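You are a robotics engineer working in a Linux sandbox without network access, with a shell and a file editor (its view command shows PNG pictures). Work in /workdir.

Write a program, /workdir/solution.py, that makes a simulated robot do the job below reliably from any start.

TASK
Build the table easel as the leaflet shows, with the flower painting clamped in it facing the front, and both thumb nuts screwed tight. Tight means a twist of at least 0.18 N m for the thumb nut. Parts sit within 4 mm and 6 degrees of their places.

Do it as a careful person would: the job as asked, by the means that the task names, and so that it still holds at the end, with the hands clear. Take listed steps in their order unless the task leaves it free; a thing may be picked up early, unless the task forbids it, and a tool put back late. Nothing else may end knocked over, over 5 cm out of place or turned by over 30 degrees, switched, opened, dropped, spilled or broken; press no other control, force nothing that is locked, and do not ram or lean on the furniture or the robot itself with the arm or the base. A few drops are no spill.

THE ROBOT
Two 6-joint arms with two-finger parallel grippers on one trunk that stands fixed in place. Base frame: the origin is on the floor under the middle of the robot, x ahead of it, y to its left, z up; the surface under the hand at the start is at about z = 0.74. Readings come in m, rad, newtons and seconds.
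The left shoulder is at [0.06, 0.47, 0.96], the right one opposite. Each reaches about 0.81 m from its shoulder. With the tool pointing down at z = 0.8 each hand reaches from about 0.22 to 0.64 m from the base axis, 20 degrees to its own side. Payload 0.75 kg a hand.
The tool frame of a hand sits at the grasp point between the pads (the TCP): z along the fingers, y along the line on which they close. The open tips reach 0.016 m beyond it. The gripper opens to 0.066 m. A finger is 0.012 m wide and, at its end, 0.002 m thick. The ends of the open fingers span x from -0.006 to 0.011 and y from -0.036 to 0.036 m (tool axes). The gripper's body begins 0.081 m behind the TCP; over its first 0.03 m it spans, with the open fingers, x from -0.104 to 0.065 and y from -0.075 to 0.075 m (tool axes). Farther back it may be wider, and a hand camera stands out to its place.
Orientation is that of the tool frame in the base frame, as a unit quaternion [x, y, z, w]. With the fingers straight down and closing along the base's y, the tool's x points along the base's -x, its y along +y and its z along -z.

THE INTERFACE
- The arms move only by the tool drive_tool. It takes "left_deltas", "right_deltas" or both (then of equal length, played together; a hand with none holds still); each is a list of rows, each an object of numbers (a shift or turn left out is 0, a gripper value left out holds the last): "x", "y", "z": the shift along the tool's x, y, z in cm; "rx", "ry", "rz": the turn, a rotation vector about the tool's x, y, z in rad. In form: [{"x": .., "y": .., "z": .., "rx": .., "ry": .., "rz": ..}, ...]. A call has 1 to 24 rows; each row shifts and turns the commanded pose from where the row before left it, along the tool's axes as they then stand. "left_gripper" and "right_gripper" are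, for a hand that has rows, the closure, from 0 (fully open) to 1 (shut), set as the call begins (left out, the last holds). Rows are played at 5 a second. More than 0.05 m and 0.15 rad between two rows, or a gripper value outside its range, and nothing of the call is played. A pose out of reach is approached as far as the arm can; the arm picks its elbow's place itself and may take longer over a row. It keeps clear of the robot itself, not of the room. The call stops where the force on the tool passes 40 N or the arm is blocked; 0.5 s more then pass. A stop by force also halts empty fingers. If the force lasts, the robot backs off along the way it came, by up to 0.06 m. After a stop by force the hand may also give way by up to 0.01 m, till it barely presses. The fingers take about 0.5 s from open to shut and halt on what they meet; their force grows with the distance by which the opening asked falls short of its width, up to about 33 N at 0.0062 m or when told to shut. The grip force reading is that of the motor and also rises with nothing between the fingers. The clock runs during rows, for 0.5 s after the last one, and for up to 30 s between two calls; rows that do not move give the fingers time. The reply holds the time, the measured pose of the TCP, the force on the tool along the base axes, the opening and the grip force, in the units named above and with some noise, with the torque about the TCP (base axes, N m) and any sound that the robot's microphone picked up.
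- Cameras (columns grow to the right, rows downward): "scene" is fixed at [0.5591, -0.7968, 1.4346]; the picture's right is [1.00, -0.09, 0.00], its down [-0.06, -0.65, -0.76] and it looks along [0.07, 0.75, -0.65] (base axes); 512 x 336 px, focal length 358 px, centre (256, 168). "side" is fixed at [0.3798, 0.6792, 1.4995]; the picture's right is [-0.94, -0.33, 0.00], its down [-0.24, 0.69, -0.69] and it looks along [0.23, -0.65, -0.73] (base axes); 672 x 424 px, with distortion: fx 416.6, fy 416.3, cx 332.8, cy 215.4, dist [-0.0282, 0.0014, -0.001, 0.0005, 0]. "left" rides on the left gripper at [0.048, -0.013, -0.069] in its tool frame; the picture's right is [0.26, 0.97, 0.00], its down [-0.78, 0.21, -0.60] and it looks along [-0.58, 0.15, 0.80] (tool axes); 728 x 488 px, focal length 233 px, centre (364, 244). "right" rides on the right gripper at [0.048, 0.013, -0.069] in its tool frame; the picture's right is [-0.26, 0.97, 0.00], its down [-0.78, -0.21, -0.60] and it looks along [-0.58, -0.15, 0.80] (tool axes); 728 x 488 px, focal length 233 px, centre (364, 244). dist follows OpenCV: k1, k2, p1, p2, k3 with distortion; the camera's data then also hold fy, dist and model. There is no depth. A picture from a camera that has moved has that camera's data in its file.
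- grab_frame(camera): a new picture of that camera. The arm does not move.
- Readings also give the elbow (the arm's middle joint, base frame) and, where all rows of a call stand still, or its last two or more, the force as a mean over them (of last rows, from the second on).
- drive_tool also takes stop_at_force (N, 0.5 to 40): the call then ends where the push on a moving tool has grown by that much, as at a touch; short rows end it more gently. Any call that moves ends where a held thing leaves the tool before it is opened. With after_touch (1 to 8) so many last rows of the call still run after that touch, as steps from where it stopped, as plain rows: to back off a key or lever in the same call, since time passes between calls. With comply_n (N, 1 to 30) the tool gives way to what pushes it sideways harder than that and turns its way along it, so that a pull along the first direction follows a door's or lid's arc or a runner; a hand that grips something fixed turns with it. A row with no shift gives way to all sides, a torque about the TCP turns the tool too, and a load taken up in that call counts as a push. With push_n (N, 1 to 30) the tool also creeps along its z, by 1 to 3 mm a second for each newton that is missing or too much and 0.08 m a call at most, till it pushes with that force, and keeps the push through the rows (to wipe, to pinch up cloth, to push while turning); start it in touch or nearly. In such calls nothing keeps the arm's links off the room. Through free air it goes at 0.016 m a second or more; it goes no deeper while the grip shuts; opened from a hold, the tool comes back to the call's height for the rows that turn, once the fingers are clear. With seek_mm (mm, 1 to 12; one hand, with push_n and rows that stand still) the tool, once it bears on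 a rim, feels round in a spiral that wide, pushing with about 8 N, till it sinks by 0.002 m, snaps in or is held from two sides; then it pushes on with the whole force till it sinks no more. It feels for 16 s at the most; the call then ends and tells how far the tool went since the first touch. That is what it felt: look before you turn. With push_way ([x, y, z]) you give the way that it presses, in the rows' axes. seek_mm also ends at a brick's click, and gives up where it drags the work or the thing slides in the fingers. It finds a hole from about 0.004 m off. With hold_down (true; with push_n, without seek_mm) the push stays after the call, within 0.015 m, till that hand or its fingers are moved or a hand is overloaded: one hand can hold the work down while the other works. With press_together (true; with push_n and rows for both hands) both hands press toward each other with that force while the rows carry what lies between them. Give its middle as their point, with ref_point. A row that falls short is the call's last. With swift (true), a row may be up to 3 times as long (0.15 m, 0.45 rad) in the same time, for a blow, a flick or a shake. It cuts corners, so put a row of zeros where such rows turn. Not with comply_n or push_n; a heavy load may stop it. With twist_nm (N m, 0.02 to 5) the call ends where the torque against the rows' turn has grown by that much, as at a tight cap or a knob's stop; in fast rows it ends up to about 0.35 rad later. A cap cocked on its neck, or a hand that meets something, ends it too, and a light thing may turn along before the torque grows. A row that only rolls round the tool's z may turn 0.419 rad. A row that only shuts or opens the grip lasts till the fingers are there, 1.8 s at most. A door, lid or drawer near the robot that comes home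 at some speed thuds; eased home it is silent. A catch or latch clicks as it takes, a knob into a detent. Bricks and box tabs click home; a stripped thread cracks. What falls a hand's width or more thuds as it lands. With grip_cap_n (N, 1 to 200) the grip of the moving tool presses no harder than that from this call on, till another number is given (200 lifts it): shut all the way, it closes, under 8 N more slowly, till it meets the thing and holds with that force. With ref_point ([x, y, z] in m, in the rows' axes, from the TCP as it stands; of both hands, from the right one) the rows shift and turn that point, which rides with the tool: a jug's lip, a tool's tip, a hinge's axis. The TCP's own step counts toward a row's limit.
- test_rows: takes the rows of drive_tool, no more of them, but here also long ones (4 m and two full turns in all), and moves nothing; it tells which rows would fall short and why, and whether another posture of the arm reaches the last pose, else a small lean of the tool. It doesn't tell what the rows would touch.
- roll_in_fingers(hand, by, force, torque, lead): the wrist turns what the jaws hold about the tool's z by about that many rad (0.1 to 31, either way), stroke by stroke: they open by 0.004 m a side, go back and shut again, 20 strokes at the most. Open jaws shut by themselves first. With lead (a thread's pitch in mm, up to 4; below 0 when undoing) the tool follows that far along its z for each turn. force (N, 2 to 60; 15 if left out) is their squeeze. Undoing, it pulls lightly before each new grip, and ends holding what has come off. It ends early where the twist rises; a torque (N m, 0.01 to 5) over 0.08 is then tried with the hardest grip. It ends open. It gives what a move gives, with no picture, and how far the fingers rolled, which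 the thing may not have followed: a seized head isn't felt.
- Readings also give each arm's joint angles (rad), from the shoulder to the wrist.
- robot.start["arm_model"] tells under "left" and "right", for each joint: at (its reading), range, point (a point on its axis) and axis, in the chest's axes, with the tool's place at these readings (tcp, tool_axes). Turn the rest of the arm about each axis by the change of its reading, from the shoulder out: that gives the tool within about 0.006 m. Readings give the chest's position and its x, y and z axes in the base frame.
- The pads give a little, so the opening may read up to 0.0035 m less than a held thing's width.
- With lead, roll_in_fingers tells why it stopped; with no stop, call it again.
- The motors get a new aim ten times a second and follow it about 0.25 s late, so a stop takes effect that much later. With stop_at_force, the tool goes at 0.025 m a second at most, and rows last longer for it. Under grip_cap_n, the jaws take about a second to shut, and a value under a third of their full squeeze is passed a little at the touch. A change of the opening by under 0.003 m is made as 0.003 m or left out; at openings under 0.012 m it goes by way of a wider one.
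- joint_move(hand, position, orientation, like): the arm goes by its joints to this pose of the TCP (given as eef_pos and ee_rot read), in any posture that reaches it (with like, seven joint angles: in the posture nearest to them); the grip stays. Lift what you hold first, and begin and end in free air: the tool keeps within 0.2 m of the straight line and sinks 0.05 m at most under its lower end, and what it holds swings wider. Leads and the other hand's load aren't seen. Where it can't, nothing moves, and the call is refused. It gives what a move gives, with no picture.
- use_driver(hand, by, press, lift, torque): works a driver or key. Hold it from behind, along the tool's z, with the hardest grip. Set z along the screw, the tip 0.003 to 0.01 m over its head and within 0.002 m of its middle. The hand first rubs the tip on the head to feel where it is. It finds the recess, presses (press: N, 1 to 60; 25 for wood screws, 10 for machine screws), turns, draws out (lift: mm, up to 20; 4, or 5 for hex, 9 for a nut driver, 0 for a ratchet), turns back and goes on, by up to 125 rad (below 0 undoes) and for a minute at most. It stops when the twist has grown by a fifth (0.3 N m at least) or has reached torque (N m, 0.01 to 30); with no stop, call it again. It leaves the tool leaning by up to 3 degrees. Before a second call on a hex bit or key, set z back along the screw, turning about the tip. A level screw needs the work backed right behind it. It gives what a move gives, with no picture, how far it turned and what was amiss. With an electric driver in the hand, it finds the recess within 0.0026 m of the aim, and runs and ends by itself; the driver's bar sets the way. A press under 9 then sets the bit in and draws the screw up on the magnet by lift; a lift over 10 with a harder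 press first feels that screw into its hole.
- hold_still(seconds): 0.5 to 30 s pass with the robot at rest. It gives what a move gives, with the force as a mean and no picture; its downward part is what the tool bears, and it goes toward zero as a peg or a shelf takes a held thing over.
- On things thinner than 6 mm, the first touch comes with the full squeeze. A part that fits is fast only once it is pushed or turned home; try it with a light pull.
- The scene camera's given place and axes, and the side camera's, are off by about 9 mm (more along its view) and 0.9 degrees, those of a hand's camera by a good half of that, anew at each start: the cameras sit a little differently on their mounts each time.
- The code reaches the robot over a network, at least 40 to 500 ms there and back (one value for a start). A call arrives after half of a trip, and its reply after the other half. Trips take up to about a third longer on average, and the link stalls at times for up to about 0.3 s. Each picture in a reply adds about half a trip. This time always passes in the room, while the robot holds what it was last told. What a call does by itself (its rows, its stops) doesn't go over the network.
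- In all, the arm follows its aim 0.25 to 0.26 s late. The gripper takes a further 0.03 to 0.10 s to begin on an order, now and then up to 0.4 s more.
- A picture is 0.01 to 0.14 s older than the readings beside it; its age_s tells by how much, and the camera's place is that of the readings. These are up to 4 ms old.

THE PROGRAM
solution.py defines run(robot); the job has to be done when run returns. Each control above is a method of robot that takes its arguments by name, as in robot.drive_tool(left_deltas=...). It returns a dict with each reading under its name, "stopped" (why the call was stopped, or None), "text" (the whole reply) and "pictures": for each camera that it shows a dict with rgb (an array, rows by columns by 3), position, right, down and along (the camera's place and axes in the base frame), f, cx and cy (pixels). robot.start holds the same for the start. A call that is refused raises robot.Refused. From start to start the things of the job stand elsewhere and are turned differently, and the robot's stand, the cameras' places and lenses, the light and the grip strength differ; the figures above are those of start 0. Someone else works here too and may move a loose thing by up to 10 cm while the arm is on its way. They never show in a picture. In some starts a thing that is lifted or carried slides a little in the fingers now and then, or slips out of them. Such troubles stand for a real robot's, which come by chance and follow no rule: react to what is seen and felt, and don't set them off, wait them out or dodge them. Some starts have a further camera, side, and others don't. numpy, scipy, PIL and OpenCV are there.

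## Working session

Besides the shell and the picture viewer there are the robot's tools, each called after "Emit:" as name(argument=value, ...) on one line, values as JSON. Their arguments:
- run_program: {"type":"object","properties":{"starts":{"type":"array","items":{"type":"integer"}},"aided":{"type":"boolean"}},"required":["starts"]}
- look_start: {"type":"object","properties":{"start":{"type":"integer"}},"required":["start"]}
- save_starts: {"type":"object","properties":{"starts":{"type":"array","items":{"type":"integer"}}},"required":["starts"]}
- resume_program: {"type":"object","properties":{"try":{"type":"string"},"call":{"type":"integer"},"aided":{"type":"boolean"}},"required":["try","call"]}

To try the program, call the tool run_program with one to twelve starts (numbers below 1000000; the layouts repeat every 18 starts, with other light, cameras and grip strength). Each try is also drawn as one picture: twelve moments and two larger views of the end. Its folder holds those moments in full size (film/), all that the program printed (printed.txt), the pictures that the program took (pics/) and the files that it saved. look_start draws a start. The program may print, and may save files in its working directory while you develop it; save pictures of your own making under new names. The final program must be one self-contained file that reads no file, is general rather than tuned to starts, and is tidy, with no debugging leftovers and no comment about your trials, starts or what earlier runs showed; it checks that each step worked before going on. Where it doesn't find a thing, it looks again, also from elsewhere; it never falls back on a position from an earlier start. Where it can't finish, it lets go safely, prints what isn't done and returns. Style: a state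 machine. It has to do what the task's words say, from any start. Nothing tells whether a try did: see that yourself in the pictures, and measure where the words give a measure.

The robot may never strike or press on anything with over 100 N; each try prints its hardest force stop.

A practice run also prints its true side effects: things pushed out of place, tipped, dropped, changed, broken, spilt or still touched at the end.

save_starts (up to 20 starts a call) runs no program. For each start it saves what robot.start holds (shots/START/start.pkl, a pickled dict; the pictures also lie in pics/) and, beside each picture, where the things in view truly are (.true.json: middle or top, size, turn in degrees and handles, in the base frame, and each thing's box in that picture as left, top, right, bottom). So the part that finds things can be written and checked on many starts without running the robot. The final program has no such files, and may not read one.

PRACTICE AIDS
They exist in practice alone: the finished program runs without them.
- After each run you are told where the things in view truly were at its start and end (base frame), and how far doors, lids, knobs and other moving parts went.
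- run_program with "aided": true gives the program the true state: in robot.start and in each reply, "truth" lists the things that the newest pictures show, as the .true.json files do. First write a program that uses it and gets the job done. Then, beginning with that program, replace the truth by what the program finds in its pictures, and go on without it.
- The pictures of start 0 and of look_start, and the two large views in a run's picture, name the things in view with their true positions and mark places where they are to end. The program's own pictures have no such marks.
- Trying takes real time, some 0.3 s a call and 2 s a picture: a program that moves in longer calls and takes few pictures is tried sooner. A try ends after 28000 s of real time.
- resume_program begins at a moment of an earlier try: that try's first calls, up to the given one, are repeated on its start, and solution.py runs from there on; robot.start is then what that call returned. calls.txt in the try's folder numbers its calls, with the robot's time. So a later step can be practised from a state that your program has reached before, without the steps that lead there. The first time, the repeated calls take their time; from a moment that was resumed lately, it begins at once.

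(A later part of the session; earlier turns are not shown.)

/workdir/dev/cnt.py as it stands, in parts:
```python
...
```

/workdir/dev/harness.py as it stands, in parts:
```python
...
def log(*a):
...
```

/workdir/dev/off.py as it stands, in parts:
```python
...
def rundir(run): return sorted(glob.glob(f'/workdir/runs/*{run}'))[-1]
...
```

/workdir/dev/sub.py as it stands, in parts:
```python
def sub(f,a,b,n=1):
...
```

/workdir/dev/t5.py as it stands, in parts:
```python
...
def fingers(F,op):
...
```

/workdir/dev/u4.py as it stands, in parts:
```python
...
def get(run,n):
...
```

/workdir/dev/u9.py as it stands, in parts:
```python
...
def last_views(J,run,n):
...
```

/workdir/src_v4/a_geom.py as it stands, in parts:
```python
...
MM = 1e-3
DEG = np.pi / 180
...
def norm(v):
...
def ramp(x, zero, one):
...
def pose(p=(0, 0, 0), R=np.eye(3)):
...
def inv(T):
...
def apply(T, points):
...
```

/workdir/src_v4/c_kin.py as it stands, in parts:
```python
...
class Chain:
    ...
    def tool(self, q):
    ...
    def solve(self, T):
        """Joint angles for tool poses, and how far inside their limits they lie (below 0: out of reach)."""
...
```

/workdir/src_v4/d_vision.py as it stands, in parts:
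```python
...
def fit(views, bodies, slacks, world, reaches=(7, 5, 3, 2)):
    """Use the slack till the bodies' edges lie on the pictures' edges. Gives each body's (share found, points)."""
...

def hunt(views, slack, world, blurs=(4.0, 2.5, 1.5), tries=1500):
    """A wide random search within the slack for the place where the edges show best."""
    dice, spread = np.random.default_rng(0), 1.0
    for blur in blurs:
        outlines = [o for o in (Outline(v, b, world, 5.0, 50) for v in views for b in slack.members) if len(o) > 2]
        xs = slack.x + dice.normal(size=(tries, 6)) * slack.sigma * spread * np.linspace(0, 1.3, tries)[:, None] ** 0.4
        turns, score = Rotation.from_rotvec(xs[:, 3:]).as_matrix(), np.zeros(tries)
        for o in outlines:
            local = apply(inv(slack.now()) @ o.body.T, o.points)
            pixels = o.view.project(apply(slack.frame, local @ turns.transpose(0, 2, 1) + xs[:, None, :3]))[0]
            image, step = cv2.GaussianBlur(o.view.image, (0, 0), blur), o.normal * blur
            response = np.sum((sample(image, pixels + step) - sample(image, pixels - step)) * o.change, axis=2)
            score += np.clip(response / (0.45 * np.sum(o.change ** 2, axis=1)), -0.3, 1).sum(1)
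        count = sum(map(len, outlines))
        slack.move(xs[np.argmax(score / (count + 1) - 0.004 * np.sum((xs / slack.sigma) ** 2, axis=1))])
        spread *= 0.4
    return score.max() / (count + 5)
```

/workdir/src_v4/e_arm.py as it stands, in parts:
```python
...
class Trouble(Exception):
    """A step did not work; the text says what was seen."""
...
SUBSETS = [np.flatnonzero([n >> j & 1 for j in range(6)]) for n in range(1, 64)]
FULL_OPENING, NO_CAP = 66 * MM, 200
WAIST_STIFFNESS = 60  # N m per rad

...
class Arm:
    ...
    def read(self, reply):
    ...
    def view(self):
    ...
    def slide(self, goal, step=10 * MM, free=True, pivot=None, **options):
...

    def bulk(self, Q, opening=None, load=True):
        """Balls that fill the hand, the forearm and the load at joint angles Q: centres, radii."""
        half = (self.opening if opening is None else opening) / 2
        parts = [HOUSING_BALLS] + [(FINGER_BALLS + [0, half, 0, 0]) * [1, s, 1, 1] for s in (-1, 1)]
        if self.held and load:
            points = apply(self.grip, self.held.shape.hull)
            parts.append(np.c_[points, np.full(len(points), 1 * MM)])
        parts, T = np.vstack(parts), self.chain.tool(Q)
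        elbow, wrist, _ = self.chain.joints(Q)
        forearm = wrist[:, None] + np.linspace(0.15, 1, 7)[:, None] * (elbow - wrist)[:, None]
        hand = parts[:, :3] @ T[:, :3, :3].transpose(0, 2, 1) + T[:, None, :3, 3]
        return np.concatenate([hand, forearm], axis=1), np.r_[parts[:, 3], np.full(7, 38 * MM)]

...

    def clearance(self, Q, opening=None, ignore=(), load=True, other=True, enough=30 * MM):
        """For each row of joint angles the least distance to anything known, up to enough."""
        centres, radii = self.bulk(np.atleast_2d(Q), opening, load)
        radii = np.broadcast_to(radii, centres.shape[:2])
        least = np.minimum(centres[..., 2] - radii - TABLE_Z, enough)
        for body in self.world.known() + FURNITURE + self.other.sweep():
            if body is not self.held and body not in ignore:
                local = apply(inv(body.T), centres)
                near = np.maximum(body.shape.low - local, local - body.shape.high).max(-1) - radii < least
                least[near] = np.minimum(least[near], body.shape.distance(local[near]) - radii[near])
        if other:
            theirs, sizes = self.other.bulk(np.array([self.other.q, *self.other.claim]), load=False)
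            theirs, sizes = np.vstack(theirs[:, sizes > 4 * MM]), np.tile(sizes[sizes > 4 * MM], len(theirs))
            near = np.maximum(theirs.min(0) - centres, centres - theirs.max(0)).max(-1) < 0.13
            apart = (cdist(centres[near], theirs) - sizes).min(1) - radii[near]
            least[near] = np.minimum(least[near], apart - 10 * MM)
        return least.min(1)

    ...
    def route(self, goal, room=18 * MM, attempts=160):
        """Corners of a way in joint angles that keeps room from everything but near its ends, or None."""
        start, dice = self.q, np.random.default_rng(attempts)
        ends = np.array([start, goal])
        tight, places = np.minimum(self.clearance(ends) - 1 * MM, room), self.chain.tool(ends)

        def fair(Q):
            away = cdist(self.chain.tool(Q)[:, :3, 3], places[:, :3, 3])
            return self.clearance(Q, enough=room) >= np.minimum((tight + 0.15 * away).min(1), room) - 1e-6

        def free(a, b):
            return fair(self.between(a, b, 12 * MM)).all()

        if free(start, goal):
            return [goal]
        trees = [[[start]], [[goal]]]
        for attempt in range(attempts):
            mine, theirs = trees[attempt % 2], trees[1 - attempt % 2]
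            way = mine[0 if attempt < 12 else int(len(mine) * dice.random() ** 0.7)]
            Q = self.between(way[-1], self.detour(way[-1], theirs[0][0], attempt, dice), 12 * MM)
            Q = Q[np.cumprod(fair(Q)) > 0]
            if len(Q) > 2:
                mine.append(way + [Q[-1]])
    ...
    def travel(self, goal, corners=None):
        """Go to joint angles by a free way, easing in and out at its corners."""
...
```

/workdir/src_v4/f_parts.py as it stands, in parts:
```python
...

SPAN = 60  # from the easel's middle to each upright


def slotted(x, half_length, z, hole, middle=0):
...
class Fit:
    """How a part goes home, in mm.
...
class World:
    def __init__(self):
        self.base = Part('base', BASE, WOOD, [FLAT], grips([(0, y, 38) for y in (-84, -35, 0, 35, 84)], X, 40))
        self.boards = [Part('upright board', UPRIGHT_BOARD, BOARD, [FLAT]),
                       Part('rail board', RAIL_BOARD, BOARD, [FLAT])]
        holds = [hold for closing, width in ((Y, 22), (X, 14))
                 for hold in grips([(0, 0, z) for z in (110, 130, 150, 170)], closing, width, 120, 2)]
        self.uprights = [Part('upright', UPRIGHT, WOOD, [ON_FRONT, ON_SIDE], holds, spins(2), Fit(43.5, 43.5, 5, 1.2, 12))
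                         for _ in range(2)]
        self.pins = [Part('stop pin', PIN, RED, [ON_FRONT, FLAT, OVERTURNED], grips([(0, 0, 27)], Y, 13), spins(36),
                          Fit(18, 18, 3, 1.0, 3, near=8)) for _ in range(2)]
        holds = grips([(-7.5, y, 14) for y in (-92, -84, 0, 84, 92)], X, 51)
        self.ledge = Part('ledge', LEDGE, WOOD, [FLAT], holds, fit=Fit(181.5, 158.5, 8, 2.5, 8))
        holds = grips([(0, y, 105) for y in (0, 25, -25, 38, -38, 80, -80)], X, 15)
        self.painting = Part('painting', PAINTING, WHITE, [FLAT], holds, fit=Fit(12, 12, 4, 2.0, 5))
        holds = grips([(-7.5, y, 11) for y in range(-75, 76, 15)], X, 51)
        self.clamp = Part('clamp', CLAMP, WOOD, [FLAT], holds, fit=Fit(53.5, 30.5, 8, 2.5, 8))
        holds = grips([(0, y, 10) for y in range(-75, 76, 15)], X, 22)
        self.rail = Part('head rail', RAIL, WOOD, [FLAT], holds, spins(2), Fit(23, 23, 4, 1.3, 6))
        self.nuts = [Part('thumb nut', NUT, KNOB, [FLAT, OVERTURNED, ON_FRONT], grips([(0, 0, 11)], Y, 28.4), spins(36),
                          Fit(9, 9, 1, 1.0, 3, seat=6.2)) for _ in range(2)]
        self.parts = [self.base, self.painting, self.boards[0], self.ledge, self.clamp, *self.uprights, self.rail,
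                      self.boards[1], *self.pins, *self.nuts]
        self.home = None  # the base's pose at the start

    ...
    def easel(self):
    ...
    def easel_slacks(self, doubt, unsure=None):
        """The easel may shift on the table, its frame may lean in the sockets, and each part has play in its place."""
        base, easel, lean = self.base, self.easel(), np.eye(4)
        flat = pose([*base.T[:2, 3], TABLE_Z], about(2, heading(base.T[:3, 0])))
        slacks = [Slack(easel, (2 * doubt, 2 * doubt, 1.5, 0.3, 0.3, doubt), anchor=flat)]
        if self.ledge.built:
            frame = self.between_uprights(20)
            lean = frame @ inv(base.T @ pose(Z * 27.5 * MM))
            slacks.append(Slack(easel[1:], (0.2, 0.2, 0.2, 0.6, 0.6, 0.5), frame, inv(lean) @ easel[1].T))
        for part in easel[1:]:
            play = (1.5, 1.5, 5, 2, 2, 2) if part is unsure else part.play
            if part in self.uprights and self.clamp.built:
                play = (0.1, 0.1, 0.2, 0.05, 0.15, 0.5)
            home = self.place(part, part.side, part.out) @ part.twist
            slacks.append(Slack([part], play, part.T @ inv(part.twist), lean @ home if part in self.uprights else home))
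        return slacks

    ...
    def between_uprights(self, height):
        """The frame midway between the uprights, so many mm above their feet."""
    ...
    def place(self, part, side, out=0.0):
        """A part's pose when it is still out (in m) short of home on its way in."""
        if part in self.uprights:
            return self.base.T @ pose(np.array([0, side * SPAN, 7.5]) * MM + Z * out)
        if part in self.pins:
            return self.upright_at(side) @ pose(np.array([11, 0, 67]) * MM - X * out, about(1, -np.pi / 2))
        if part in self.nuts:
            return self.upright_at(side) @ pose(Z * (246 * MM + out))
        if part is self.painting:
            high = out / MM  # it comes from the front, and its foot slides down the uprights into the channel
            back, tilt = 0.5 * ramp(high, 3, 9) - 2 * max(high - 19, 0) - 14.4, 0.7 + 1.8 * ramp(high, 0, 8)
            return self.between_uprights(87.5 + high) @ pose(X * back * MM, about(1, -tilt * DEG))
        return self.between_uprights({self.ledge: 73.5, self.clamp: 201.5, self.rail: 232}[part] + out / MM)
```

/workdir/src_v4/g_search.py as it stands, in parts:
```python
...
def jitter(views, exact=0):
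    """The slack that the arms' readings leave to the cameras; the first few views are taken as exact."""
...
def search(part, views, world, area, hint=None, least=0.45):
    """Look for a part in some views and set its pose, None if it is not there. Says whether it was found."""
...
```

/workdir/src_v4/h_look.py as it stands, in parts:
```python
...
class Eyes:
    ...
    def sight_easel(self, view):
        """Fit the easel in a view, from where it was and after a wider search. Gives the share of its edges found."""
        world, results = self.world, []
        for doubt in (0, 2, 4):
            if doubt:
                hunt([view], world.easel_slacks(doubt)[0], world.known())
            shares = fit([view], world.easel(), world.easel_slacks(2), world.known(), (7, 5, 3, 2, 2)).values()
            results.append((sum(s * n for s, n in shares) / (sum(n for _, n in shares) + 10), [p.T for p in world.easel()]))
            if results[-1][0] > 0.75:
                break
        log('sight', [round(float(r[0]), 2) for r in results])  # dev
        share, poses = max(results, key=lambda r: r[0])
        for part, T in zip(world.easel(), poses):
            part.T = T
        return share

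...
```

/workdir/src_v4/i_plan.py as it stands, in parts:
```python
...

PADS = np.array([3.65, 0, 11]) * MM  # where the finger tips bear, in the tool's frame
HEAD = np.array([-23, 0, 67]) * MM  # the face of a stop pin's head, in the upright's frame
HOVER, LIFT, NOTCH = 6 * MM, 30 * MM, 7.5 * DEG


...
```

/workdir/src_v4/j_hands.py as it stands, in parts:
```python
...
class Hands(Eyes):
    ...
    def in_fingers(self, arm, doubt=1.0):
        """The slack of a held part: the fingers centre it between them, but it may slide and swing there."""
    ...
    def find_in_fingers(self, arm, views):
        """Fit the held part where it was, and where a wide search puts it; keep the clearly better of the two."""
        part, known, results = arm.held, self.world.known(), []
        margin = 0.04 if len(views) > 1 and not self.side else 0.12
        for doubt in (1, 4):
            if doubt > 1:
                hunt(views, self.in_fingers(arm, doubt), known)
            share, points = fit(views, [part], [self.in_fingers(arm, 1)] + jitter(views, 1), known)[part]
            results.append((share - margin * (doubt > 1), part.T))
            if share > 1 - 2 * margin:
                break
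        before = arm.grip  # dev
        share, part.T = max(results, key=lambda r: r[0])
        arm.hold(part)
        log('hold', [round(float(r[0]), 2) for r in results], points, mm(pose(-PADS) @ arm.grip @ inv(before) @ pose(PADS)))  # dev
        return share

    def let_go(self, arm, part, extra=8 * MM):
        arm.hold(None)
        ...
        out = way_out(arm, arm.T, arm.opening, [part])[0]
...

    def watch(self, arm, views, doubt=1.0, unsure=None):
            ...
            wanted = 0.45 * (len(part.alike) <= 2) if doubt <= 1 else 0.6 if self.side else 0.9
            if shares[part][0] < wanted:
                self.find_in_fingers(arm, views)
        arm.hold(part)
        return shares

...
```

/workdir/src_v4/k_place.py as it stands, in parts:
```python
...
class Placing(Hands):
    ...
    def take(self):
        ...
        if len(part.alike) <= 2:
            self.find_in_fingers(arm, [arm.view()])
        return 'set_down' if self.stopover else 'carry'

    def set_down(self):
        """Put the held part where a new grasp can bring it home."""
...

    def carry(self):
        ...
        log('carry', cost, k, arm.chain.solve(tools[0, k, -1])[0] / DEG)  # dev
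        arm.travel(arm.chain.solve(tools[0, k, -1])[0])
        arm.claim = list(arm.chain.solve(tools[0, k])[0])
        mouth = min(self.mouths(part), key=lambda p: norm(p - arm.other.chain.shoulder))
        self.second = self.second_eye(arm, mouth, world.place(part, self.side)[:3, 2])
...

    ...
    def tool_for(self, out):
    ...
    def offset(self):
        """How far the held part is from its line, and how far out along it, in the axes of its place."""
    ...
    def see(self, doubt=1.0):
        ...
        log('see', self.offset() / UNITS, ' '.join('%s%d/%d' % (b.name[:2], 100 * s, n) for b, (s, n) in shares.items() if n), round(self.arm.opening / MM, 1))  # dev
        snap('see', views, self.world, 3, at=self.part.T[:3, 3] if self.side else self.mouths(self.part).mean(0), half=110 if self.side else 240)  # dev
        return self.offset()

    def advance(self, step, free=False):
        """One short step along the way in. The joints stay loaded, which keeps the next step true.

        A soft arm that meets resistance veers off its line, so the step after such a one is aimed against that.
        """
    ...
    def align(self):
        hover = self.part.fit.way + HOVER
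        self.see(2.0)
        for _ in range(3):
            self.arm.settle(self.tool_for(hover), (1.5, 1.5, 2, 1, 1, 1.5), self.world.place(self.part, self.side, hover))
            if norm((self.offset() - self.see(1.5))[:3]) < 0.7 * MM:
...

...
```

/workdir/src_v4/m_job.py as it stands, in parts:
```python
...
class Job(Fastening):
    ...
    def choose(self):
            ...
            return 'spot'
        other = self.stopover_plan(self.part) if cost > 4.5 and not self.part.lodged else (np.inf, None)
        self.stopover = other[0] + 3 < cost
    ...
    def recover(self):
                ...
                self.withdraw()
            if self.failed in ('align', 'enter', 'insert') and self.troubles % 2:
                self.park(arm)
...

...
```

```bash
cd /workdir && cat > /tmp/e.py <<'EOF'
exec(open('/workdir/dev/sub.py').read())
sub('e_arm.py','''    def bulk(self, Q, opening=None, load=True):
        """Balls that fill the hand, the forearm and the load at joint angles Q: centres, radii."""
''','''    def bulk(self, Q, opening=None, load=True, swing=0.0):
        """Balls that fill the hand, the forearm and the load, which may swing by some angle: centres, radii."""
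''')
sub('e_arm.py','''            parts.append(np.c_[points, np.full(len(points), 1 * MM)])''',
'''            parts.append(np.c_[points, 1 * MM + swing * np.linalg.norm(points - PADS, axis=1)])''')
sub('e_arm.py','''    def clearance(self, Q, opening=None, ignore=(), load=True, other=True, enough=30 * MM):''',
'''    def clearance(self, Q, opening=None, ignore=(), load=True, other=True, enough=30 * MM, swing=0.0):''')
sub('e_arm.py','''self.bulk(np.atleast_2d(Q), opening, load)''','''self.bulk(np.atleast_2d(Q), opening, load, swing)''')
sub('e_arm.py','''        """Corners of a way in joint angles that keeps room from everything but near its ends, or None."""
        start, dice = self.q, np.random.default_rng(attempts)
        ends = np.array([start, goal])
        tight, places = np.minimum(self.clearance(ends) - 1 * MM, room), self.chain.tool(ends)

        def fair(Q):
            away = cdist(self.chain.tool(Q)[:, :3, 3], places[:, :3, 3])
            return self.clearance(Q, enough=room) >= np.minimum((tight + 0.15 * away).min(1), room) - 1e-6
''','''        """Corners of a way in joint angles that keeps room from everything but near its ends, or None.

        A long load gets more room, as it may droop in the fingers.
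        """
        start, dice = self.q, np.random.default_rng(attempts)
        ends = np.array([start, goal])
        swings = {0.0, SWING * ramp(room, 7 * MM, 18 * MM) * bool(self.held)}
        tight = {swing: self.clearance(ends, enough=room + 1 * MM, swing=swing) - 1 * MM for swing in swings}

        def fair(Q):
            away = cdist(self.chain.tool(Q)[:, :3, 3], self.chain.tool(ends)[:, :3, 3])
            return np.all([self.clearance(Q, enough=room, swing=swing) + 1e-6
                           >= np.minimum((tight[swing] + (0.15 + swing) * away).min(1), room) for swing in swings], axis=0)
''')
sub('e_arm.py','''FULL_OPENING, NO_CAP = 66 * MM, 200
''','''PADS = np.array([3.65, 0, 11]) * MM  # where the finger tips bear, in the tool's frame
FULL_OPENING, NO_CAP = 66 * MM, 200
SWING = 12 * DEG  # by which a held part may turn between the finger tips
''')
sub('i_plan.py','''PADS = np.array([3.65, 0, 11]) * MM  # where the finger tips bear, in the tool's frame
''','')
sub('j_hands.py','''        for doubt in (1, 4):
            if doubt > 1:
                hunt(views, self.in_fingers(arm, doubt), known)
            share, points = fit(views, [part], [self.in_fingers(arm, 1)] + jitter(views, 1), known)[part]
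            results.append((share - margin * (doubt > 1), part.T))
            if share > 1 - 2 * margin:
                break
''','''        for doubt, enough in ((1, 1 - 2 * margin), (4, 0.5), (10, 0)):
            if doubt > 1:
                part.T = results[0][1]
                hunt(views, self.in_fingers(arm, doubt), known)
            share, points = fit(views, [part], [self.in_fingers(arm, 1)] + jitter(views, 1), known)[part]
            results.append((share - margin * len(results), part.T))
            if max(r[0] for r in results) > enough:
                break
''')
sub('j_hands.py','''    def let_go(self''','''    def purchase(self, arm):
        """How far within the held part's outline the finger tips bear."""
        shape, tips = arm.held.shape, apply(inv(arm.grip), PADS)
        return np.minimum(tips - shape.low, shape.high - tips)[np.abs(arm.grip[1, :3]) < 0.8].min()

    def let_go(self''')
sub('j_hands.py','''            if shares[part][0] < wanted:
                self.find_in_fingers(arm, views)
''','''            if shares[part][0] < wanted:
                shares[part] = self.find_in_fingers(arm, views), shares[part][1]
''')
sub('d_vision.py','''def hunt(views''','''def overall(shares):
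    return sum(share * points for share, points in shares.values()) / (sum(n for _, n in shares.values()) + 10)


def hunt(views''')
sub('h_look.py','''(7, 5, 3, 2, 2)).values()
            results.append((sum(s * n for s, n in shares) / (sum(n for _, n in shares) + 10), [p.T for p in world.easel()]))
''','''(7, 5, 3, 2, 2))
            results.append((overall(shares), [p.T for p in world.easel()]))
''')
sub('k_place.py','''            self.find_in_fingers(arm, [arm.view()])
        return''','''            self.find_in_fingers(arm, [arm.view()])
            self.check_hold()
        return''')
sub('k_place.py','''    def set_down(self):''','''    def check_hold(self):
        if self.purchase(self.arm) < 0:
            raise Trouble(f'the {self.part.name} has slid to the very tips of the fingers')

    def set_down(self):''')
sub('k_place.py','''        arm.travel(arm.chain.solve(tools[0, k, -1])[0])
        arm.claim = list(arm.chain.solve(tools[0, k])[0])
''','''        outs = part.fit.way + HOVER + np.arange(10, 61, 10) * MM
        Q, margin = arm.chain.solve(np.array([self.tool_for(out) for out in outs]))
        Q = Q[:max(np.cumprod(margin > 0.03).sum(), 1)]
        Q = Q[:1 + np.argmax(np.minimum(arm.clearance(Q, other=False, swing=SWING), 12 * MM))]
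        log('raised', len(Q))  # dev
        arm.travel(Q[-1])
        arm.claim = list(arm.chain.solve(tools[0, k])[0]) + list(Q[1::2])
''')
sub('k_place.py','''half=110 if self.side else 240)  # dev
        return self.offset()
''','''half=110 if self.side else 240)  # dev
        if shares.pop(self.part)[0] < 0.2:
            raise Trouble(f'the {self.part.name} does not show in the fingers')
        if overall(shares) < 0.3:
            raise Trouble('the easel is not where it was')
        return self.offset()
''')
sub('k_place.py','''        self.see(2.0)
        for _ in range(3):
''','''        if self.see(2.0)[2] > hover + 15 * MM:
            self.arm.slide(self.tool_for(hover + 5 * MM))
        self.check_hold()
        for _ in range(3):
''')
sub('m_job.py','''and self.troubles % 2:''','''and self.troubles % 2 and self.purchase(arm) > 0:''')
EOF
python /tmp/e.py; cat > /tmp/t.py <<'EOF'
exec(open('/workdir/dev/u9.py').read().split("\nif __name__")[0])
for run,n in (('050_start104',471),('050_start107',376),('048_start47',674),('050_start101',627),('050_start105',393)):
    n=max(int(os.path.basename(f)[3:7]) for f in glob.glob(rundir(run)+'/cp_*carry*') if int(os.path.basename(f)[3:7])<=n+1)
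    J=get(run,n); J.second=False; V=last_views(J,run,n); t=time.process_time()
    J.find_in_fingers(J.arm,V); print(run,'purchase',J.purchase(J.arm)/MM, time.process_time()-t)
EOF
python /tmp/t.py
```

```text
[471] hold [0.28, 0.4, 0.41] 200 [13.9 -0.5  6.9  2.4  0.3 -0.1]
050_start104 purchase -4.873191840860276 0.29604032300000005
[376] hold [0.8] 162 [-0.1  0.   0.3  0.  -0.1 -0.1]
050_start107 purchase 1.7694595262261297 0.055666451000000006
[674] hold [0.31, 0.23, 0.08] 50 [-0.2  0.   0.3  0.1  0.1 -0.1]
048_start47 purchase 4.216323625586561 0.1407160650000001
[627] hold [0.38, 0.21, 0.13] 68 [-0.2 -0.1  0.4 -0.1  0.  -0. ]
050_start101 purchase 3.968294111040823 0.15122692800000026
[393] hold [0.8] 170 [ 0.  0.  0. -0.  0. -0.]
050_start105 purchase 11.848075003259373 0.05941052299999994
```

```bash
cd /workdir && cat > /tmp/e.py <<'EOF'
exec(open('/workdir/dev/sub.py').read())
sub('j_hands.py','''    def purchase(self, arm):
        """How far within the held part's outline the finger tips bear."""
        shape, tips = arm.held.shape, apply(inv(arm.grip), PADS)
        return np.minimum(tips - shape.low, shape.high - tips)[np.abs(arm.grip[1, :3]) < 0.8].min()
''','''    def firm(self, arm):
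        """Whether the finger tips still bear well within the held part's outline."""
        shape, tips = arm.held.shape, np.array([apply(T, PADS) for T in (inv(arm.grip), self.grasp.seated)])
        now, meant = np.minimum(tips - shape.low, shape.high - tips)[:, np.abs(arm.grip[1, :3]) < 0.8].min(1)
        return now > 0.3 * meant
''')
sub('k_place.py','if self.purchase(self.arm) < 0:','if not self.firm(self.arm):')
sub('k_place.py','[0] < 0.2:','[0] < 0.15:')
sub('m_job.py','self.purchase(arm) > 0','self.firm(arm)')
EOF
python /tmp/e.py; for s in 102 103; do grep -B32 -A3 "TROUBLE.*straight" runs/050_start$s/log.txt | cut -c1-130 | sed 's/  */ /g'; grep -E "plan (thumb|stop)|carry [0-9]" runs/050_start$s/log.txt | cut -c1-130 | sed 's/  */ /g' | tail -12; done
```

```text
[795] == spot8 t=1660
[799] spot thumb nut 0.72 [ 0.4 -1. -1.3] 1.13
[800] == choose8 t=1670
[800] == see_pin8 t=1670
[803] sight [0.7, 0.7, 0.7]
[803] pin -1 right 0.81 0.0 [-11.4 -12.7 0.5] ([1.5], ([0.522, 0.078], -64.0))
[805] == choose8 t=1694
[805] == see_pin8 t=1694
[808] sight [0.73, 0.73, 0.73]
[808] pin 1 left 0.9 0.75 [-11.3 12.5 0.8] ([1.4], ([0.522, 0.078], -64.0))
[810] == choose8 t=1718
[810] plan thumb nut right 4.43 inf 0 [ 0. 0. 11.] [ 0.2 -0.4 -0.9 -0.9 -0.4 -0. -0.3 0.8 -0.5]
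[810] == take8 t=1718
[814] confirm [0.5, 0.55, 0.52]
[814] reach thumb nut 0.55 [-0.1 3.1 0.1] [-0.3 3.3 2.7 -0.9 -0.3 -0.1]
[817] confirm [0.5, 0.86]
[817] reach thumb nut 0.86 [-0.2 1.3 -0.3] [-0.9 2.4 -0.3 -0.8 -0.3 0.3]
[821] at grasp [ 0.2 -0. 0.4 -0.2 0.1 0.1]
[822] shut 27.6 32.9
[823] == carry8 t=1744
[824] glance 0.84 [ 1.5 3.8 -0.8]
[824] carry 3.73 21 [53.5 48.4 37.6 3.9 33.8 -4.7]
[830] == align8 t=1772
[832] see [ 1.8 -2.1 27.7 2.2 -4.1 0. ] ba89/129 pa56/85 le82/43 cl79/156 up55/56 he56/354 th62/116 27.6
[836] see [-0.3 0.6 15.3 0.2 -0.3 0.2] ba89/129 pa54/83 le75/41 cl81/191 up56/50 he46/327 th62/116 27.6
[837] == enter8 t=1777
[838] in 13.2 [-0.2 0.2 11.4 -0.2 0.1 0.1] [-5.1 -7.2 -2.1] [0. 0. 0.]
[839] in 9.4 [-0.1 0.3 9.7 0.4 -0.1 -0.1] [6.2 7.5 2.3] [0. 0. 0.]
[840] in 7.7 [ 1.2 -0.1 9.5 -0.1 -0.4 0.2] [-3.8 -5.4 -0.7] [-0.6 -0.2 -0. ]
[841] in 6.5 [ 1.6 0.3 9.4 -0. -0.6 -0. ] [3.3 4. 0.8] [-1.3 -0.8 -0. ]
[842] in 6.4 [ 0.9 0.5 9.4 0.1 -0.4 0. ] [5.4 6.4 2.4] [-1.5 -1.1 -0. ]
[844] see [ 1.2 0.3 9.3 0. -0.6 -0.1] ba88/132 pa48/85 le76/43 cl84/208 up65/40 he45/301 th59/116 27.6
[844] TROUBLE the right arm cannot reach along a straight way
[845] == recover8 t=1787
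[847] hold [0.62, 0.62] 114 [-0.1 0. 0.2 0.1 -0.2 -0.1]
[847] see [ 1.2 0.4 9.4 0. -0.7 -0.2] ba89/131 pa48/85 le82/26 cl83/210 up60/40 he44/301 th57/116 27.6
[320] plan stop pin right 1.44 inf 0 [ 0. 0. 27.] [ 0.2 0.9 -0.3 1. -0.2 -0. -0.1 -0.2 -1. ]
[331] carry 2.89 14 [ 54.7 52.3 91.3 -147.7 45.8 21.7]
[512] carry 0.0 0 [-24.3 6.9 105. -69.3 36.4 87.1]
[602] carry 0.42 0 [ -41.7 39. 48.4 -3.6 78.1 -156.9]
[679] carry 0.11 0 [ -35.9 30.6 55.1 -14.6 67.8 -149.7]
[748] carry 0.0 0 [ -33.4 26.9 64.3 -21.7 57.5 -142. ]
[810] plan thumb nut right 4.43 inf 0 [ 0. 0. 11.] [ 0.2 -0.4 -0.9 -0.9 -0.4 -0. -0.3 0.8 -0.5]
[824] carry 3.73 21 [53.5 48.4 37.6 3.9 33.8 -4.7]
[876] plan thumb nut left 1.43 inf 0 [ 0. 0. 11.] [-0.8 0.3 -0.5 0.3 0.9 -0. 0.4 -0.2 -0.9]
[894] carry 0.75 7 [-28.9 25. 63.7 -25.5 74. 58.4]
[1222] plan thumb nut right 1.16 inf 0 [ 0. 0. 11.] [-0. -0.6 -0.8 -1. 0. 0. 0. 0.8 -0.6]
[1236] carry 0.31 2 [45.1 39.1 49.6 1.3 39.2 -2.3]
[415] in 22.8 [ 1.7 -1.3 22.3 -0.1 -0. -0.3] [-2.9 -1.7 1.8] [ 0. -0. -0.]
[416] in 20.3 [ 0.9 1.1 21.3 0.2 0.1 -0. ] [-5.8 -3.4 1.1] [ 0. -0. -0.]
[417] in 19.3 [-0.3 -0.8 18.4 -0. 0.1 -0. ] [-5.4 -3.2 1.5] [ 0. -0. -0.]
[418] in 16.4 [-1.3 0.2 16.9 0.2 -0.1 -0.1] [-7.5 -4.3 2.3] [ 0. -0. -0.]
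[419] in 14.9 [-1.6 1.3 16.2 0.5 0. -0.1] [-9.1 -5.5 3.4] [ 0.4 -0.9 1.2]
[420] in 13.2 [-1.4 1. 14.6 0.4 0.3 0.2] [-10. -5.8 2. ] [ 0.7 -1.4 2. ]
[421] in 11.6 [-0.1 0.8 11.5 0.1 0.3 0.1] [-7.6 -2.7 0.8] [ 0.2 -0.4 0.6]
[423] see [-0.5 1.5 18.1 -2.1 -0.6 0. ] ba83/320 up90/272 up86/235 st76/47 st41/84 11.8
[425] in 23.2 [-0.5 -0.1 23.3 0.1 -0.4 -0.2] [-6.5 -3.9 2. ] [ 0. -0. 0.]
[426] in 21.3 [ 0.4 0. 21. -0.2 0. -0. ] [-7. -2.4 2.7] [ 0. -0. 0.]
[427] in 19.0 [ 0.4 -0.4 19.7 -0.2 -0.1 0.3] [-6.2 -2.9 2.2] [ 0. -0. 0.]
[428] in 17.7 [ 0.4 -0.5 19.6 -0.2 -0.1 0.3] [-7.1 -3.2 1.5] [ 0. -0. 0.]
[429] in 17.6 [ 0.3 -0.9 19.5 -0.3 -0.1 0.3] [-2.9 -1.2 1.7] [-0.1 0.3 -0.1]
[430] in 16.5 [-2.4 -0.2 20.4 -0. 0.2 0.2] [-6.7 -2.9 1.5] [-0.2 0.4 1.7]
[431] in 17.4 [-2.6 -0.1 20.7 -0. 0.4 0.1] [-6. -3.1 0.7] [-0.2 0.4 3.5]
[433] see [-2.6 0.4 20.3 -0.1 1.1 0.3] ba85/349 up90/268 up85/239 st78/47 st46/81 11.8
[435] in 24.5 [-0.9 -0.7 26.4 -0. 0.2 -0. ] [-5.3 -3. 1. ] [-0. 0. 0.]
[436] in 23.6 [-0.2 1.3 24.3 -0. 0.1 0.2] [-6.3 -3.1 2.1] [-0. 0. 0.]
[437] in 22.2 [-0.4 -0.2 23. 0.1 -0. 0.1] [-6.5 -2.8 0.4] [-0. 0. 0.]
[438] in 21.0 [-1.7 0.8 22.7 0. -0.1 0.2] [-6.9 -3.5 2. ] [-0. 0. 0.]
[439] in 20.7 [ 0. 0.5 20. 0.4 -0.2 -0. ] [-6.7 -3.1 2.3] [-0. 0. 0.]
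[440] in 18.0 [-0.4 -0.2 19. -0. -0.4 0.1] [-2.5 -1.9 0.9] [-0. 0. 0.]
[441] STOP drive_tool ['right hand out of reach, approached as far as the arm can']
[441] in 17.0 [-0.5 0. 18.9 -0.1 -0.3 0. ] [-3.6 -1.6 1.5] [-0. 0. 0.]
[442] in 15.9 [ 6.1 0.6 15.8 -0.1 -0.1 -0.1] [-8.6 -3.3 -0.2] [-0. 0. 0.]
[443] STOP drive_tool ['right hand out of reach, approached as far as the arm can']
[443] in 12.8 [ 6.3 0.5 15.7 -0.1 -0.1 -0.1] [-6.3 -3.1 0. ] [ 0.2 -0.4 -5.7]
[444] STOP drive_tool ['right hand out of reach, approached as far as the arm can']
[444] in 12.7 [ 7.1 0.2 14.7 -0.4 -0.2 -0.2] [-5.7 -2.9 0.2] [ 0.2 -0.2 -8. ]
[445] STOP drive_tool ['right hand out of reach, approached as far as the arm can']
[445] in 11.7 [14. 0.3 11.8 -0.3 -1.3 -0.2] [ 1.5 0.9 -1.5] [ 0.2 -0.2 -14.9]
[447] see [13.5 1.5 17.9 -3.2 -1.4 -0.1] ba78/265 up89/283 up28/245 st73/46 st51/82 11.8
[447] TROUBLE the right arm cannot reach along a straight way
[448] == recover3 t=843
[450] hold [0.42, 0.3] 92 [-0.1 -0. 0.2 0.1 -0.1 -0.1]
[450] see [13.7 3.4 18.1 -3.4 -1.7 0.2] ba77/266 up88/285 up77/247 st71/49 st43/85 11.8
[512] plan stop pin right 14.13 16.32 0 [ 0. 0. 27.] [-0.7 -0.5 -0.5 -0.6 0.8 -0. 0.4 0.3 -0.9]
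[529] carry 5.08 13 [ 31.2 55.3 63.5 69.4 40.9 -28.7]
[598] carry 0.0 0 [-24.9 16.6 90.1 -61.2 38.1 78.1]
[687] carry 1.27 0 [ -38.2 42.8 48.1 -15.9 56.5 -148.6]
[754] carry 0.12 0 [ -32.7 34.7 54.5 -26.6 53.4 -140.5]
[824] carry 0.07 1 [-30.7 29.4 56.6 -16.1 68.8 35.3]
[869] plan thumb nut right inf 0.77 0 [ 0. 0. 11.] [-0.8 -0.6 0.1 -0.7 0.8 0. -0.1 -0.1 -1. ]
[908] plan thumb nut left 0.84 inf 0 [ 0. 0. 11.] [ 0.2 -0.8 0.5 -1. -0.2 0. 0.1 -0.5 -0.8]
[919] carry 0.04 31 [-39.6 28.6 58.4 9.8 63.5 162.3]
[1143] plan thumb nut right 5.54 0.94 0 [ 0. 0. 11.] [-0.6 -0.8 -0. -0.8 0.6 -0. 0. 0. -1. ]
[1167] plan thumb nut right 1.27 inf 0 [ 0. 0. 11.] [-0.4 0.2 -0.9 0.4 0.9 0. 0.8 -0.4 -0.5]
[1181] carry 0.29 1 [ 42.9 40.5 51.7 -12.3 28. 13.7]
```

```bash
cd /workdir && python dev/pushes.py 050_start100:2 050_start102:3 050_start103:3 050_start104:3 050_start104:2 050_start106:3 050_start110:2 050_start110:3 050_start108:2 050_start111:2; for s in 100 101 102 103 104 105 106 107 108 109 110 111; do echo $s $(awk '/== carry[23]/{f=1} /== carry4/{f=0} f' runs/050_start$s/log.txt | grep -E "\] carry " | sed 's/  */ /g' | cut -d' ' -f3,5-); done
```

```text
050_start100 2
   [269] last free [0.2, -0.0, 18.9] low [0.5, 1.4, 13.6] see [0.9, -0.2, 16.4, 0.5, -0.6]
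   [280] last free [0.5, 0.6, 18.2] low [0.8, 1.5, 14.3] see [0.9, -0.1, 16.5, 0.2, -1.0]
   [290] last free [-1.6, 3.3, 17.9] low [-1.6, 3.3, 17.9] see [-1.7, 3.6, 18.2, 0.1, -0.4]
   [300] last free [0.7, 0.4, 19.1] low [1.6, 2.0, 14.2] see [1.7, 0.8, 16.4, 1.4, -0.2]
   [312] last free [0.0, 0.2, 18.0] low [-0.8, 2.4, 17.0] see [-0.5, 1.7, 18.2, 0.3, -0.9]
   [322] last free [-0.3, -0.1, 18.0] low [0.3, 0.2, 12.8] see [0.2, 0.1, 13.7, 0.5, 0.1]
050_start102 3
   [358] last free [0.1, 0.0, 18.8] low [0.4, 0.6, 13.8] see [0.6, 0.1, 16.7, -1.2, -0.8]
   [379] last free [-0.2, 1.1, 18.0] low [-1.1, 1.8, 13.4] see [-1.2, 2.5, 18.2, -0.9, -0.7]
   [395] last free [-0.6, 0.9, 20.3] low [-0.6, 1.2, 14.0] see [-0.8, 1.5, 18.2, -1.4, -0.9]
   [417] last free [-0.0, 0.4, 18.8] low [0.0, 0.8, 13.1] see [0.2, 1.2, 18.1, -1.6, -1.1]
   [424] last free [0.4, -0.4, 18.5] low [1.4, -0.4, 13.9] see [1.6, -0.9, 16.7, -1.2, -0.3]
   [438] last free [-1.4, 0.7, 17.7] low [0.2, 0.4, 14.2] see [0.6, 0.2, 14.9, -0.4, -0.8]
050_start103 3
   [357] last free [0.1, 0.0, 17.9] low [-0.5, 1.6, 14.4] see [-0.7, 1.9, 18.1, -0.4, -0.9]
   [367] last free [0.5, 0.5, 19.5] low [0.8, 0.2, 11.8] see [1.0, 0.5, 17.2, -1.3, -0.3]
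   [390] last free [-0.2, 0.0, 18.5] low [0.6, 0.3, 14.3] see [-0.4, -0.9, 16.5, -1.0, 0.3]
   [406] last free [0.4, -0.4, 19.3] low [0.1, 1.2, 14.4] see [-0.2, 1.7, 18.1, -0.4, -0.7]
   [423] last free [-0.3, -0.8, 18.4] low [-0.1, 0.8, 11.5] see [-0.5, 1.5, 18.1, -2.1, -0.6]
   [447] last free [-0.5, 0.0, 18.9] low [14.0, 0.3, 11.8] see [13.5, 1.5, 17.9, -3.2, -1.4]
   [557] last free [-0.5, 0.7, 19.0] low [0.3, -0.7, 12.3] see [0.1, -0.6, 12.8, -0.2, -0.1]
050_start104 3
   [327] last free [-0.1, -0.6, 17.9] low [0.0, 1.4, 13.9] see [0.1, 1.8, 18.1, -1.0, -0.6]
   [337] last free [-0.3, 0.9, 17.7] low [3.2, -0.8, 13.5] see [2.4, -0.4, 16.5, -1.3, 0.8]
   [346] last free [-2.4, 1.1, 17.9] low [-2.4, 1.1, 17.9] see [-1.5, 1.6, 18.1, 1.0, -1.0]
   [358] last free [-0.3, -0.4, 18.0] low [-0.8, 0.8, 14.4] see [-1.4, 1.0, 18.1, -0.5, 0.1]
   [367] last free [0.8, 0.1, 18.2] low [1.0, -0.4, 13.2] see [1.4, -0.5, 16.8, -1.4, 0.4]
   [376] last free [0.3, -0.0, 18.8] low [0.5, 0.1, 12.8] see [0.0, 0.3, 11.9, -0.1, 0.8]
050_start104 2
   [257] last free [-0.5, -0.6, 19.0] low [0.6, 1.1, 13.1] see [0.3, -0.1, 15.5, 0.6, -1.0]
   [267] last free [0.6, -0.3, 17.6] low [0.4, -0.5, 11.8] see [0.4, -0.1, 13.6, 0.8, -0.4]
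050_start106 3
   [353] last free [-0.9, 1.1, 17.8] low [-0.9, 0.7, 16.6] see [-1.7, 0.7, 18.3, -1.1, 0.5]
   [362] last free [0.7, -0.6, 17.7] low [0.9, -0.1, 13.3] see [0.6, -0.1, 13.1, 0.0, 0.4]
050_start110 2
   [259] last free [-0.9, 0.2, 18.8] low [-0.4, 3.3, 14.8] see [-0.7, 1.9, 18.2, 0.7, -0.6]
   [268] last free [0.1, -0.2, 17.6] low [0.5, 0.4, 11.4] see [1.1, -0.5, 13.4, 0.5, -1.0]
050_start110 3
   [336] last free [0.4, -0.5, 18.5] low [0.9, 0.5, 13.7] see [1.0, 0.4, 16.1, -0.2, -0.8]
   [351] last free [-0.1, -0.6, 18.6] low [0.7, -0.1, 14.0] see [1.3, 0.3, 14.1, 0.4, -0.3]
050_start108 2
   [306] last free [-0.2, 0.1, 17.7] low [0.4, 1.0, 14.0] see [0.8, -0.0, 16.4, 0.4, -1.1]
   [324] last free [-0.2, -0.6, 19.0] low [0.4, 0.2, 12.1] see [1.0, -0.5, 13.9, 0.5, -0.5]
050_start111 2
   [280] last free [-0.9, -0.1, 18.2] low [1.7, 1.2, 13.3] see [1.6, 0.1, 16.7, 0.3, -0.1]
   [301] last free [0.2, 0.6, 18.9] low [0.7, 0.4, 14.2] see [0.6, -0.0, 14.6, -0.4, 0.3]
100 1.03 [ 64.9 54.3 88.9 -136.2 51.4 26.7] 0.37 [ 58.8 54.8 99.3 -135.8 71.8 142.6]
101 0.86 [ 63.6 56.1 90.8 -129.2 63.3 35.1] 1.24 [ 54.9 52.1 107.2 -134.6 75.1 155. ]
102 1.28 [-63.1 46.8 94.6 86.8 65.1 20.3] 2.89 [ 54.7 52.3 91.3 -147.7 45.8 21.7]
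103 1.89 [ 55.5 59.3 74.9 -158.8 34.9 46.5] 2.88 [ 28.7 57.5 64.6 79.3 50.2 146.7] 5.08 [ 31.2 55.3 63.5 69.4 40.9 -28.7]
104 6.73 [ 60.6 55. 74.9 -106.7 37.6 -63.1] 2.12 [ 27.3 51.9 70.2 67.8 47.7 149.5]
105 1.45 [ 60.2 54.4 96.4 -144. 62. 43.2] 1.35 [ 49.1 51.9 108.1 -151. 73. 160.3]
106 1.15 [ 57.1 57.4 90.5 -143.1 63.4 -158.5] 1.96 [ 18.3 55.4 67.8 70. 66.4 145.3]
107 2.17 [ 63.5 59.4 78. -138.2 47.1 33.7] 1.35 [ 49.8 46.8 99.9 -160.1 41.8 31.4]
108 1.13 [ 58.7 60.3 80.1 -143.7 52.6 38. ] 1.01 [ 49.2 56.6 92.6 -149.3 63.2 154.7]
109 0.6 [ 58.2 59.4 82.6 -146.3 53.2 40.3] 0.91 [ 47.4 56. 94.7 -154.7 63.2 157.8]
110 1.54 [ 59.2 59.2 76.2 -143.5 40.4 26.1] 2.31 [ 54.5 52.1 82.7 -112.5 40.7 -65.7]
111 2.41 [ 56. 55.7 82.9 -146. 41.4 19.1] 0.66 [ 47.5 56.7 92.7 -152.1 62.4 126.1]
```

```bash
cd /workdir && cat > dev/bias.py <<'EOF'
import sys,glob,re,os
import numpy as np
np.set_printoptions(precision=2,suppress=True)
mouth={0:43.5,1:43.5,2:18,3:18,4:158.5,5:12,6:30.5,7:23,8:9,9:9}; depth={0:5,1:5,2:3,3:3,4:8,5:4,6:8,7:4,8:1,9:1}
A={};B={}
for d in sorted(sum([glob.glob('/workdir/runs/%s_start*'%a) for a in sys.argv[1:]],[])):
    st=None; last=None
    for l in open(d+'/log.txt'):
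        m=re.search(r'== (\D+)(\d+)',l)
        if m:
            if m.group(1)=='insert' and st=='enter' and last is not None: A.setdefault(k,[]).append(last)
            if m.group(1)=='choose' and st=='check' and last is not None: B.setdefault(k,[]).append(last)
            st,k=m.group(1),int(m.group(2)); last=None
        v=re.search(r' (see|locate) [^\[]*\[([^\]]*)\]',l)
        if v: last=np.array(v.group(2).split(),float)
for k in sorted(A): print(k,len(A[k]),'in',np.median(A[k],0)[[0,1,3,4,5]],np.std(A[k],0)[:2],'home',np.median(B[k],0))
EOF
python dev/bias.py 047 048; python dev/bias.py 050
```

```text
0 14 in [ 0.   -0.55  0.    0.2   0.15] [0.17 0.7 ] home [ 0.   -0.2   1.1   0.2   0.05  0.8 ]
1 14 in [ 0.4  -1.1  -0.35  0.2   0.15] [0.38 0.61] home [ 0.35 -0.6   0.6   0.2   0.1   1.2 ]
2 14 in [ 0.75 -0.1  -0.2  -0.65 -0.1 ] [0.28 0.46] home [ 1.05  0.2   0.45 -0.4  -2.3   0.35]
3 14 in [ 0.55  0.    0.   -0.4  -0.05] [0.56 0.37] home [ 0.5   0.1   0.3  -0.55 -1.    0.1 ]
4 14 in [-0.1  -0.3   0.1   0.   -0.15] [0.31 0.42] home [-0.35 -0.5  -0.5  -0.1   1.9  -0.35]
5 14 in [-0.5   0.35  0.45  0.1   0.  ] [1.21 0.8 ] home [ 0.05  0.2  -0.5   0.   -1.2  -0.2 ]
6 14 in [ 0.35  0.05  0.05  0.5  -0.2 ] [0.59 0.26] home [-0.3  -0.25 -1.   -0.1   1.8   0.  ]
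7 14 in [0.3  0.5  0.05 0.1  0.  ] [0.51 0.73] home [ 0.5  -0.3  -0.2  -0.15 -0.25  0.05]
8 14 in [-0.1   0.05  0.2  -0.35  0.  ] [0.37 0.27] home [-0.1  0.1  6.4  0.4  0.1 -0.2]
9 14 in [ 0.05 -0.05  0.   -0.1   0.05] [0.43 0.38] home [-0.2   0.    6.45  0.4  -0.2  -0.1 ]
0 12 in [-0.2 -0.3  0.   0.  -0.1] [0.18 0.19] home [ 0.   -0.1   1.    0.1  -0.05  0.  ]
1 12 in [ 0.   -0.35 -0.1  -0.2   0.1 ] [0.23 0.33] home [ 0.1  -0.25  0.6   0.1  -0.1   0.4 ]
2 12 in [ 1.   -0.3   0.4  -0.8  -0.15] [0.33 0.28] home [ 1.1   0.15  0.35  0.1  -2.05  0.25]
3 12 in [ 0.25  0.1  -0.1  -0.6  -0.2 ] [0.46 0.26] home [ 0.45  0.25  0.3  -0.3  -0.8   0.  ]
4 11 in [0.1 0.  0.3 0.2 0.1] [0.69 0.89] home [-0.2  -0.2  -0.7   0.    2.7  -0.05]
5 10 in [-0.15  0.4   0.25  0.15 -0.2 ] [0.93 0.72] home [ 0.2  -0.2  -0.15  0.   -1.65 -0.1 ]
6 10 in [ 0.4   0.   -0.1   0.05 -0.15] [0.55 0.5 ] home [-0.25 -0.25 -1.1  -0.1   2.15 -0.1 ]
7 10 in [ 0.2  0.  -0.2  0.2  0. ] [0.45 0.64] home [ 0.2  -0.2   0.1  -0.1  -0.6  -0.15]
8 10 in [0.15 0.1  0.3  0.2  0.05] [0.41 0.22] home [-0.1   0.2   6.4   0.6   0.15  0.  ]
9 10 in [-0.1   0.1   0.1  -0.15  0.05] [0.49 0.31] home [-0.3   0.25  6.45  0.2  -0.25  0.05]
```

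```bash
cd /workdir && cat > /tmp/e.py <<'EOF'
exec(open('/workdir/dev/sub.py').read())
sub('f_parts.py','''SPAN = 60  # from the easel's middle to each upright
''','''SPAN = 60  # from the easel's middle to each upright
FOOT = 8.2  # the height of a socket's floor
''')
sub('f_parts.py','Fit(43.5, 43.5, 5, 1.2, 12)','Fit(43, 43, 5, 1.2, 12)')
sub('f_parts.py','Fit(181.5, 158.5, 8, 2.5, 8)','Fit(182.5, 159.5, 8, 2.5, 8)')
sub('f_parts.py','Fit(53.5, 30.5, 8, 2.5, 8)','Fit(54.5, 31.5, 8, 2.5, 8)')
sub('f_parts.py','pose(Z * 27.5 * MM)','pose(Z * (FOOT + 20) * MM)')
sub('f_parts.py','[0, side * SPAN, 7.5]','[0, side * SPAN, FOOT]')
sub('f_parts.py','between_uprights(87.5 + high)','between_uprights(86.6 + high)')
sub('f_parts.py','{self.ledge: 73.5, self.clamp: 201.5,','{self.ledge: 72.5, self.clamp: 200.5,')
sub('m_job.py','if cost > 4.5 and','if cost > 4 and')
EOF
python /tmp/e.py; sed -i 's/0:43.5,1:43.5,2:18,3:18,4:158.5,5:12,6:30.5/0:43,1:43,2:18,3:18,4:159.5,5:12,6:31.5/' dev/cnt.py dev/pushes.py; grep -B5 -A6 "TROUBLE" runs/050_start106/log.txt | cut -c1-150 | sed 's/  */ /g'; awk '/== align5/{f=1} /== spot6/{f=0} f' runs/050_start111/log.txt | grep -v " in " | cut -c1-130 | sed 's/  */ /g' | head -40
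```

```text
[734] locate thumb nut 1 0.66 134 [-0.2 0.1 6.3 0.6 0.3 0.5]
[739] == choose9 t=1679
[739] == see_pin9 t=1679
[742] sight [0.64, 0.65, 0.65]
[742] pin -1 right 0.53 0.0 [-11.3 -10.4 -0.1] ([-0.4], ([0.556, -0.04], -65.0))
[742] TROUBLE the stop pin does not show in its hole
[743] == recover9 t=1688
[746] sight [0.6, 0.59, 0.59]
[746] easel [562.9 -41.4 740.1 0.3 -0.1 25.5] [ 0.4 -1. 0.5 -0.2 -0.1 -0.3]
[747] == choose9 t=1702
[747] == see_pin9 t=1702
[753] sight [0.56, 0.54, 0.53]
[753] pin -1 left 0.49 0.0 [-10.1 10.9 0.1] ([-0.4], ([0.556, -0.04], -65.0))
[753] TROUBLE the stop pin does not show in its hole
[754] == recover9 t=1726
[757] sight [0.49, 0.49, 0.48]
[759] sight [0.61, 0.6, 0.6]
[759] easel [563.5 -41.6 739.2 0. -0.3 25.5] [-0.2 1. 0.1 0.1 -0.3 -0. ]
[760] == choose9 t=1748
[760] == see_pin9 t=1748
--
[1241] STOP drive_tool stopped in row 11 (right hand): the torque grew by the amount asked; the commanded pose is now the measured one
[1242] turn 4 22.91 27.6 -0.08 0.22 True 3129
[1243] locate thumb nut -1 0.57 85 [-1.1 -1.3 2.3 2.4 -3.2 0.2]
[1247] STOP drive_tool stopped in row 15 (right hand): the held thing left the tool; the commanded pose is now the measured one
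[1248] turn 5 85.81 0.0 0.03 2.09 False 3146
[1248] TROUBLE a stroke on the thumb nut failed: the fingers missed it
[1248] == recover10 t=3145
[1253] sight [0.63, 0.63, 0.63]
[1253] easel [566.4 -38.6 740.2 0.1 0.1 21.9] [ 1.1 -1.3 0.3 0. 0.1 0.2]
[1254] == choose10 t=3160
[1254] == grip_nut10 t=3160
[1254] stroke right 13 52.58
[530] == align5 t=1084
[532] hold [0.45, 0.78] 243 [ 1. -0.5 -2. 5. -4.4 0.8]
[532] see [-10.5 12.1 18.8 4.7 -1.9 3.8] ba63/206 le77/160 up71/74 up50/106 st72/8 pa47/259 14.0
[538] see [ 2.6 0.2 17.3 0. -1. 0.2] ba64/213 le80/142 up73/101 up59/56 st66/9 pa95/239 14.0
[543] see [-0.8 -0.5 18.7 -0.3 -0. 0.1] ba65/217 le78/138 up62/97 up68/58 st58/9 pa92/241 14.0
[544] == enter5 t=1096
[553] see [-0.1 -1.5 10.1 -0.5 1. 0.4] ba65/220 le78/124 up50/112 up67/49 st66/6 pa94/199 14.0
[563] see [-0.4 -0.2 10.2 -0.4 1.2 -0.1] ba66/219 le77/116 up65/95 up58/26 st66/6 pa97/195 14.0
[575] see [-1.5 -0.9 9.7 -0.4 1.1 -0.4] ba64/216 le57/134 up68/116 up66/47 st62/5 pa96/154 14.0
[578] see [ 0.8 -0.3 20.4 -0. -0.4 -0.1] ba65/216 le80/168 up69/94 up62/59 st60/7 pa73/235 14.0
[588] see [-1. 0.4 5.4 0.2 0.5 -0.3] ba65/219 le82/150 up44/122 up38/46 st63/8 pa93/172 14.0
[588] == insert5 t=1143
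[591] == release5 t=1147
[593] == check5 t=1152
[595] locate painting 0 0.69 128 [-2.1 -0.8 -2.6 -0.9 -0.2 -0.1]
[605] locate painting 0 0.89 261 [ 0.5 3.2 -0.3 -0.2 -2.3 -0.4]
[606] == recover5 t=1190
[609] sight [0.7, 0.7, 0.7]
[609] easel [574.6 8.5 740.1 0.1 -0.2 23.9] [-0.7 -0.3 -0.3 0.1 0.1 -0.1]
[610] == choose5 t=1199
[610] == see_pin5 t=1199
[616] sight [0.8]
[616] pin 1 right 0.83 0.5 [-9.1 -9.2 1.9] ([1.1], ([0.566, 0.014], -65.0))
[619] == choose5 t=1235
[619] == see_pin5 t=1235
[622] sight [0.59, 0.62, 0.6]
[622] pin -1 right 0.8 0.0 [-10.4 -11. 1.6] ([0.9], ([0.566, 0.014], -65.0))
[624] == choose5 t=1252
[624] plan painting left 2.3 inf 0 [ 0. 80. 105.] [-0.1 -0. 1. -0.9 -0.4 -0.1 0.4 -0.9 0. ]
[624] == take5 t=1252
[628] confirm [0.0, 0.69, 0.65]
[628] reach painting 0.69 [-0.9 -0.7 0. ] [ 0.3 0.2 -0.2 -0.5 1.6 -0.1]
[630] confirm [0.0, 0.72, 0.67]
[630] reach painting 0.72 [ 0.7 -1. -0.1] [-0.4 -1.3 -0.7 0. -0.6 -0. ]
[633] at grasp [-0.1 0.2 -0.8 0.3 0.2 0.2]
[634] shut 14.0 33.3
[634] == insert5 t=1271
[638] == release5 t=1276
[640] == check5 t=1280
[641] locate painting 0 0.79 74 [-0.3 -0.5 -1.6 -0.3 -0.3 -0.2]
```

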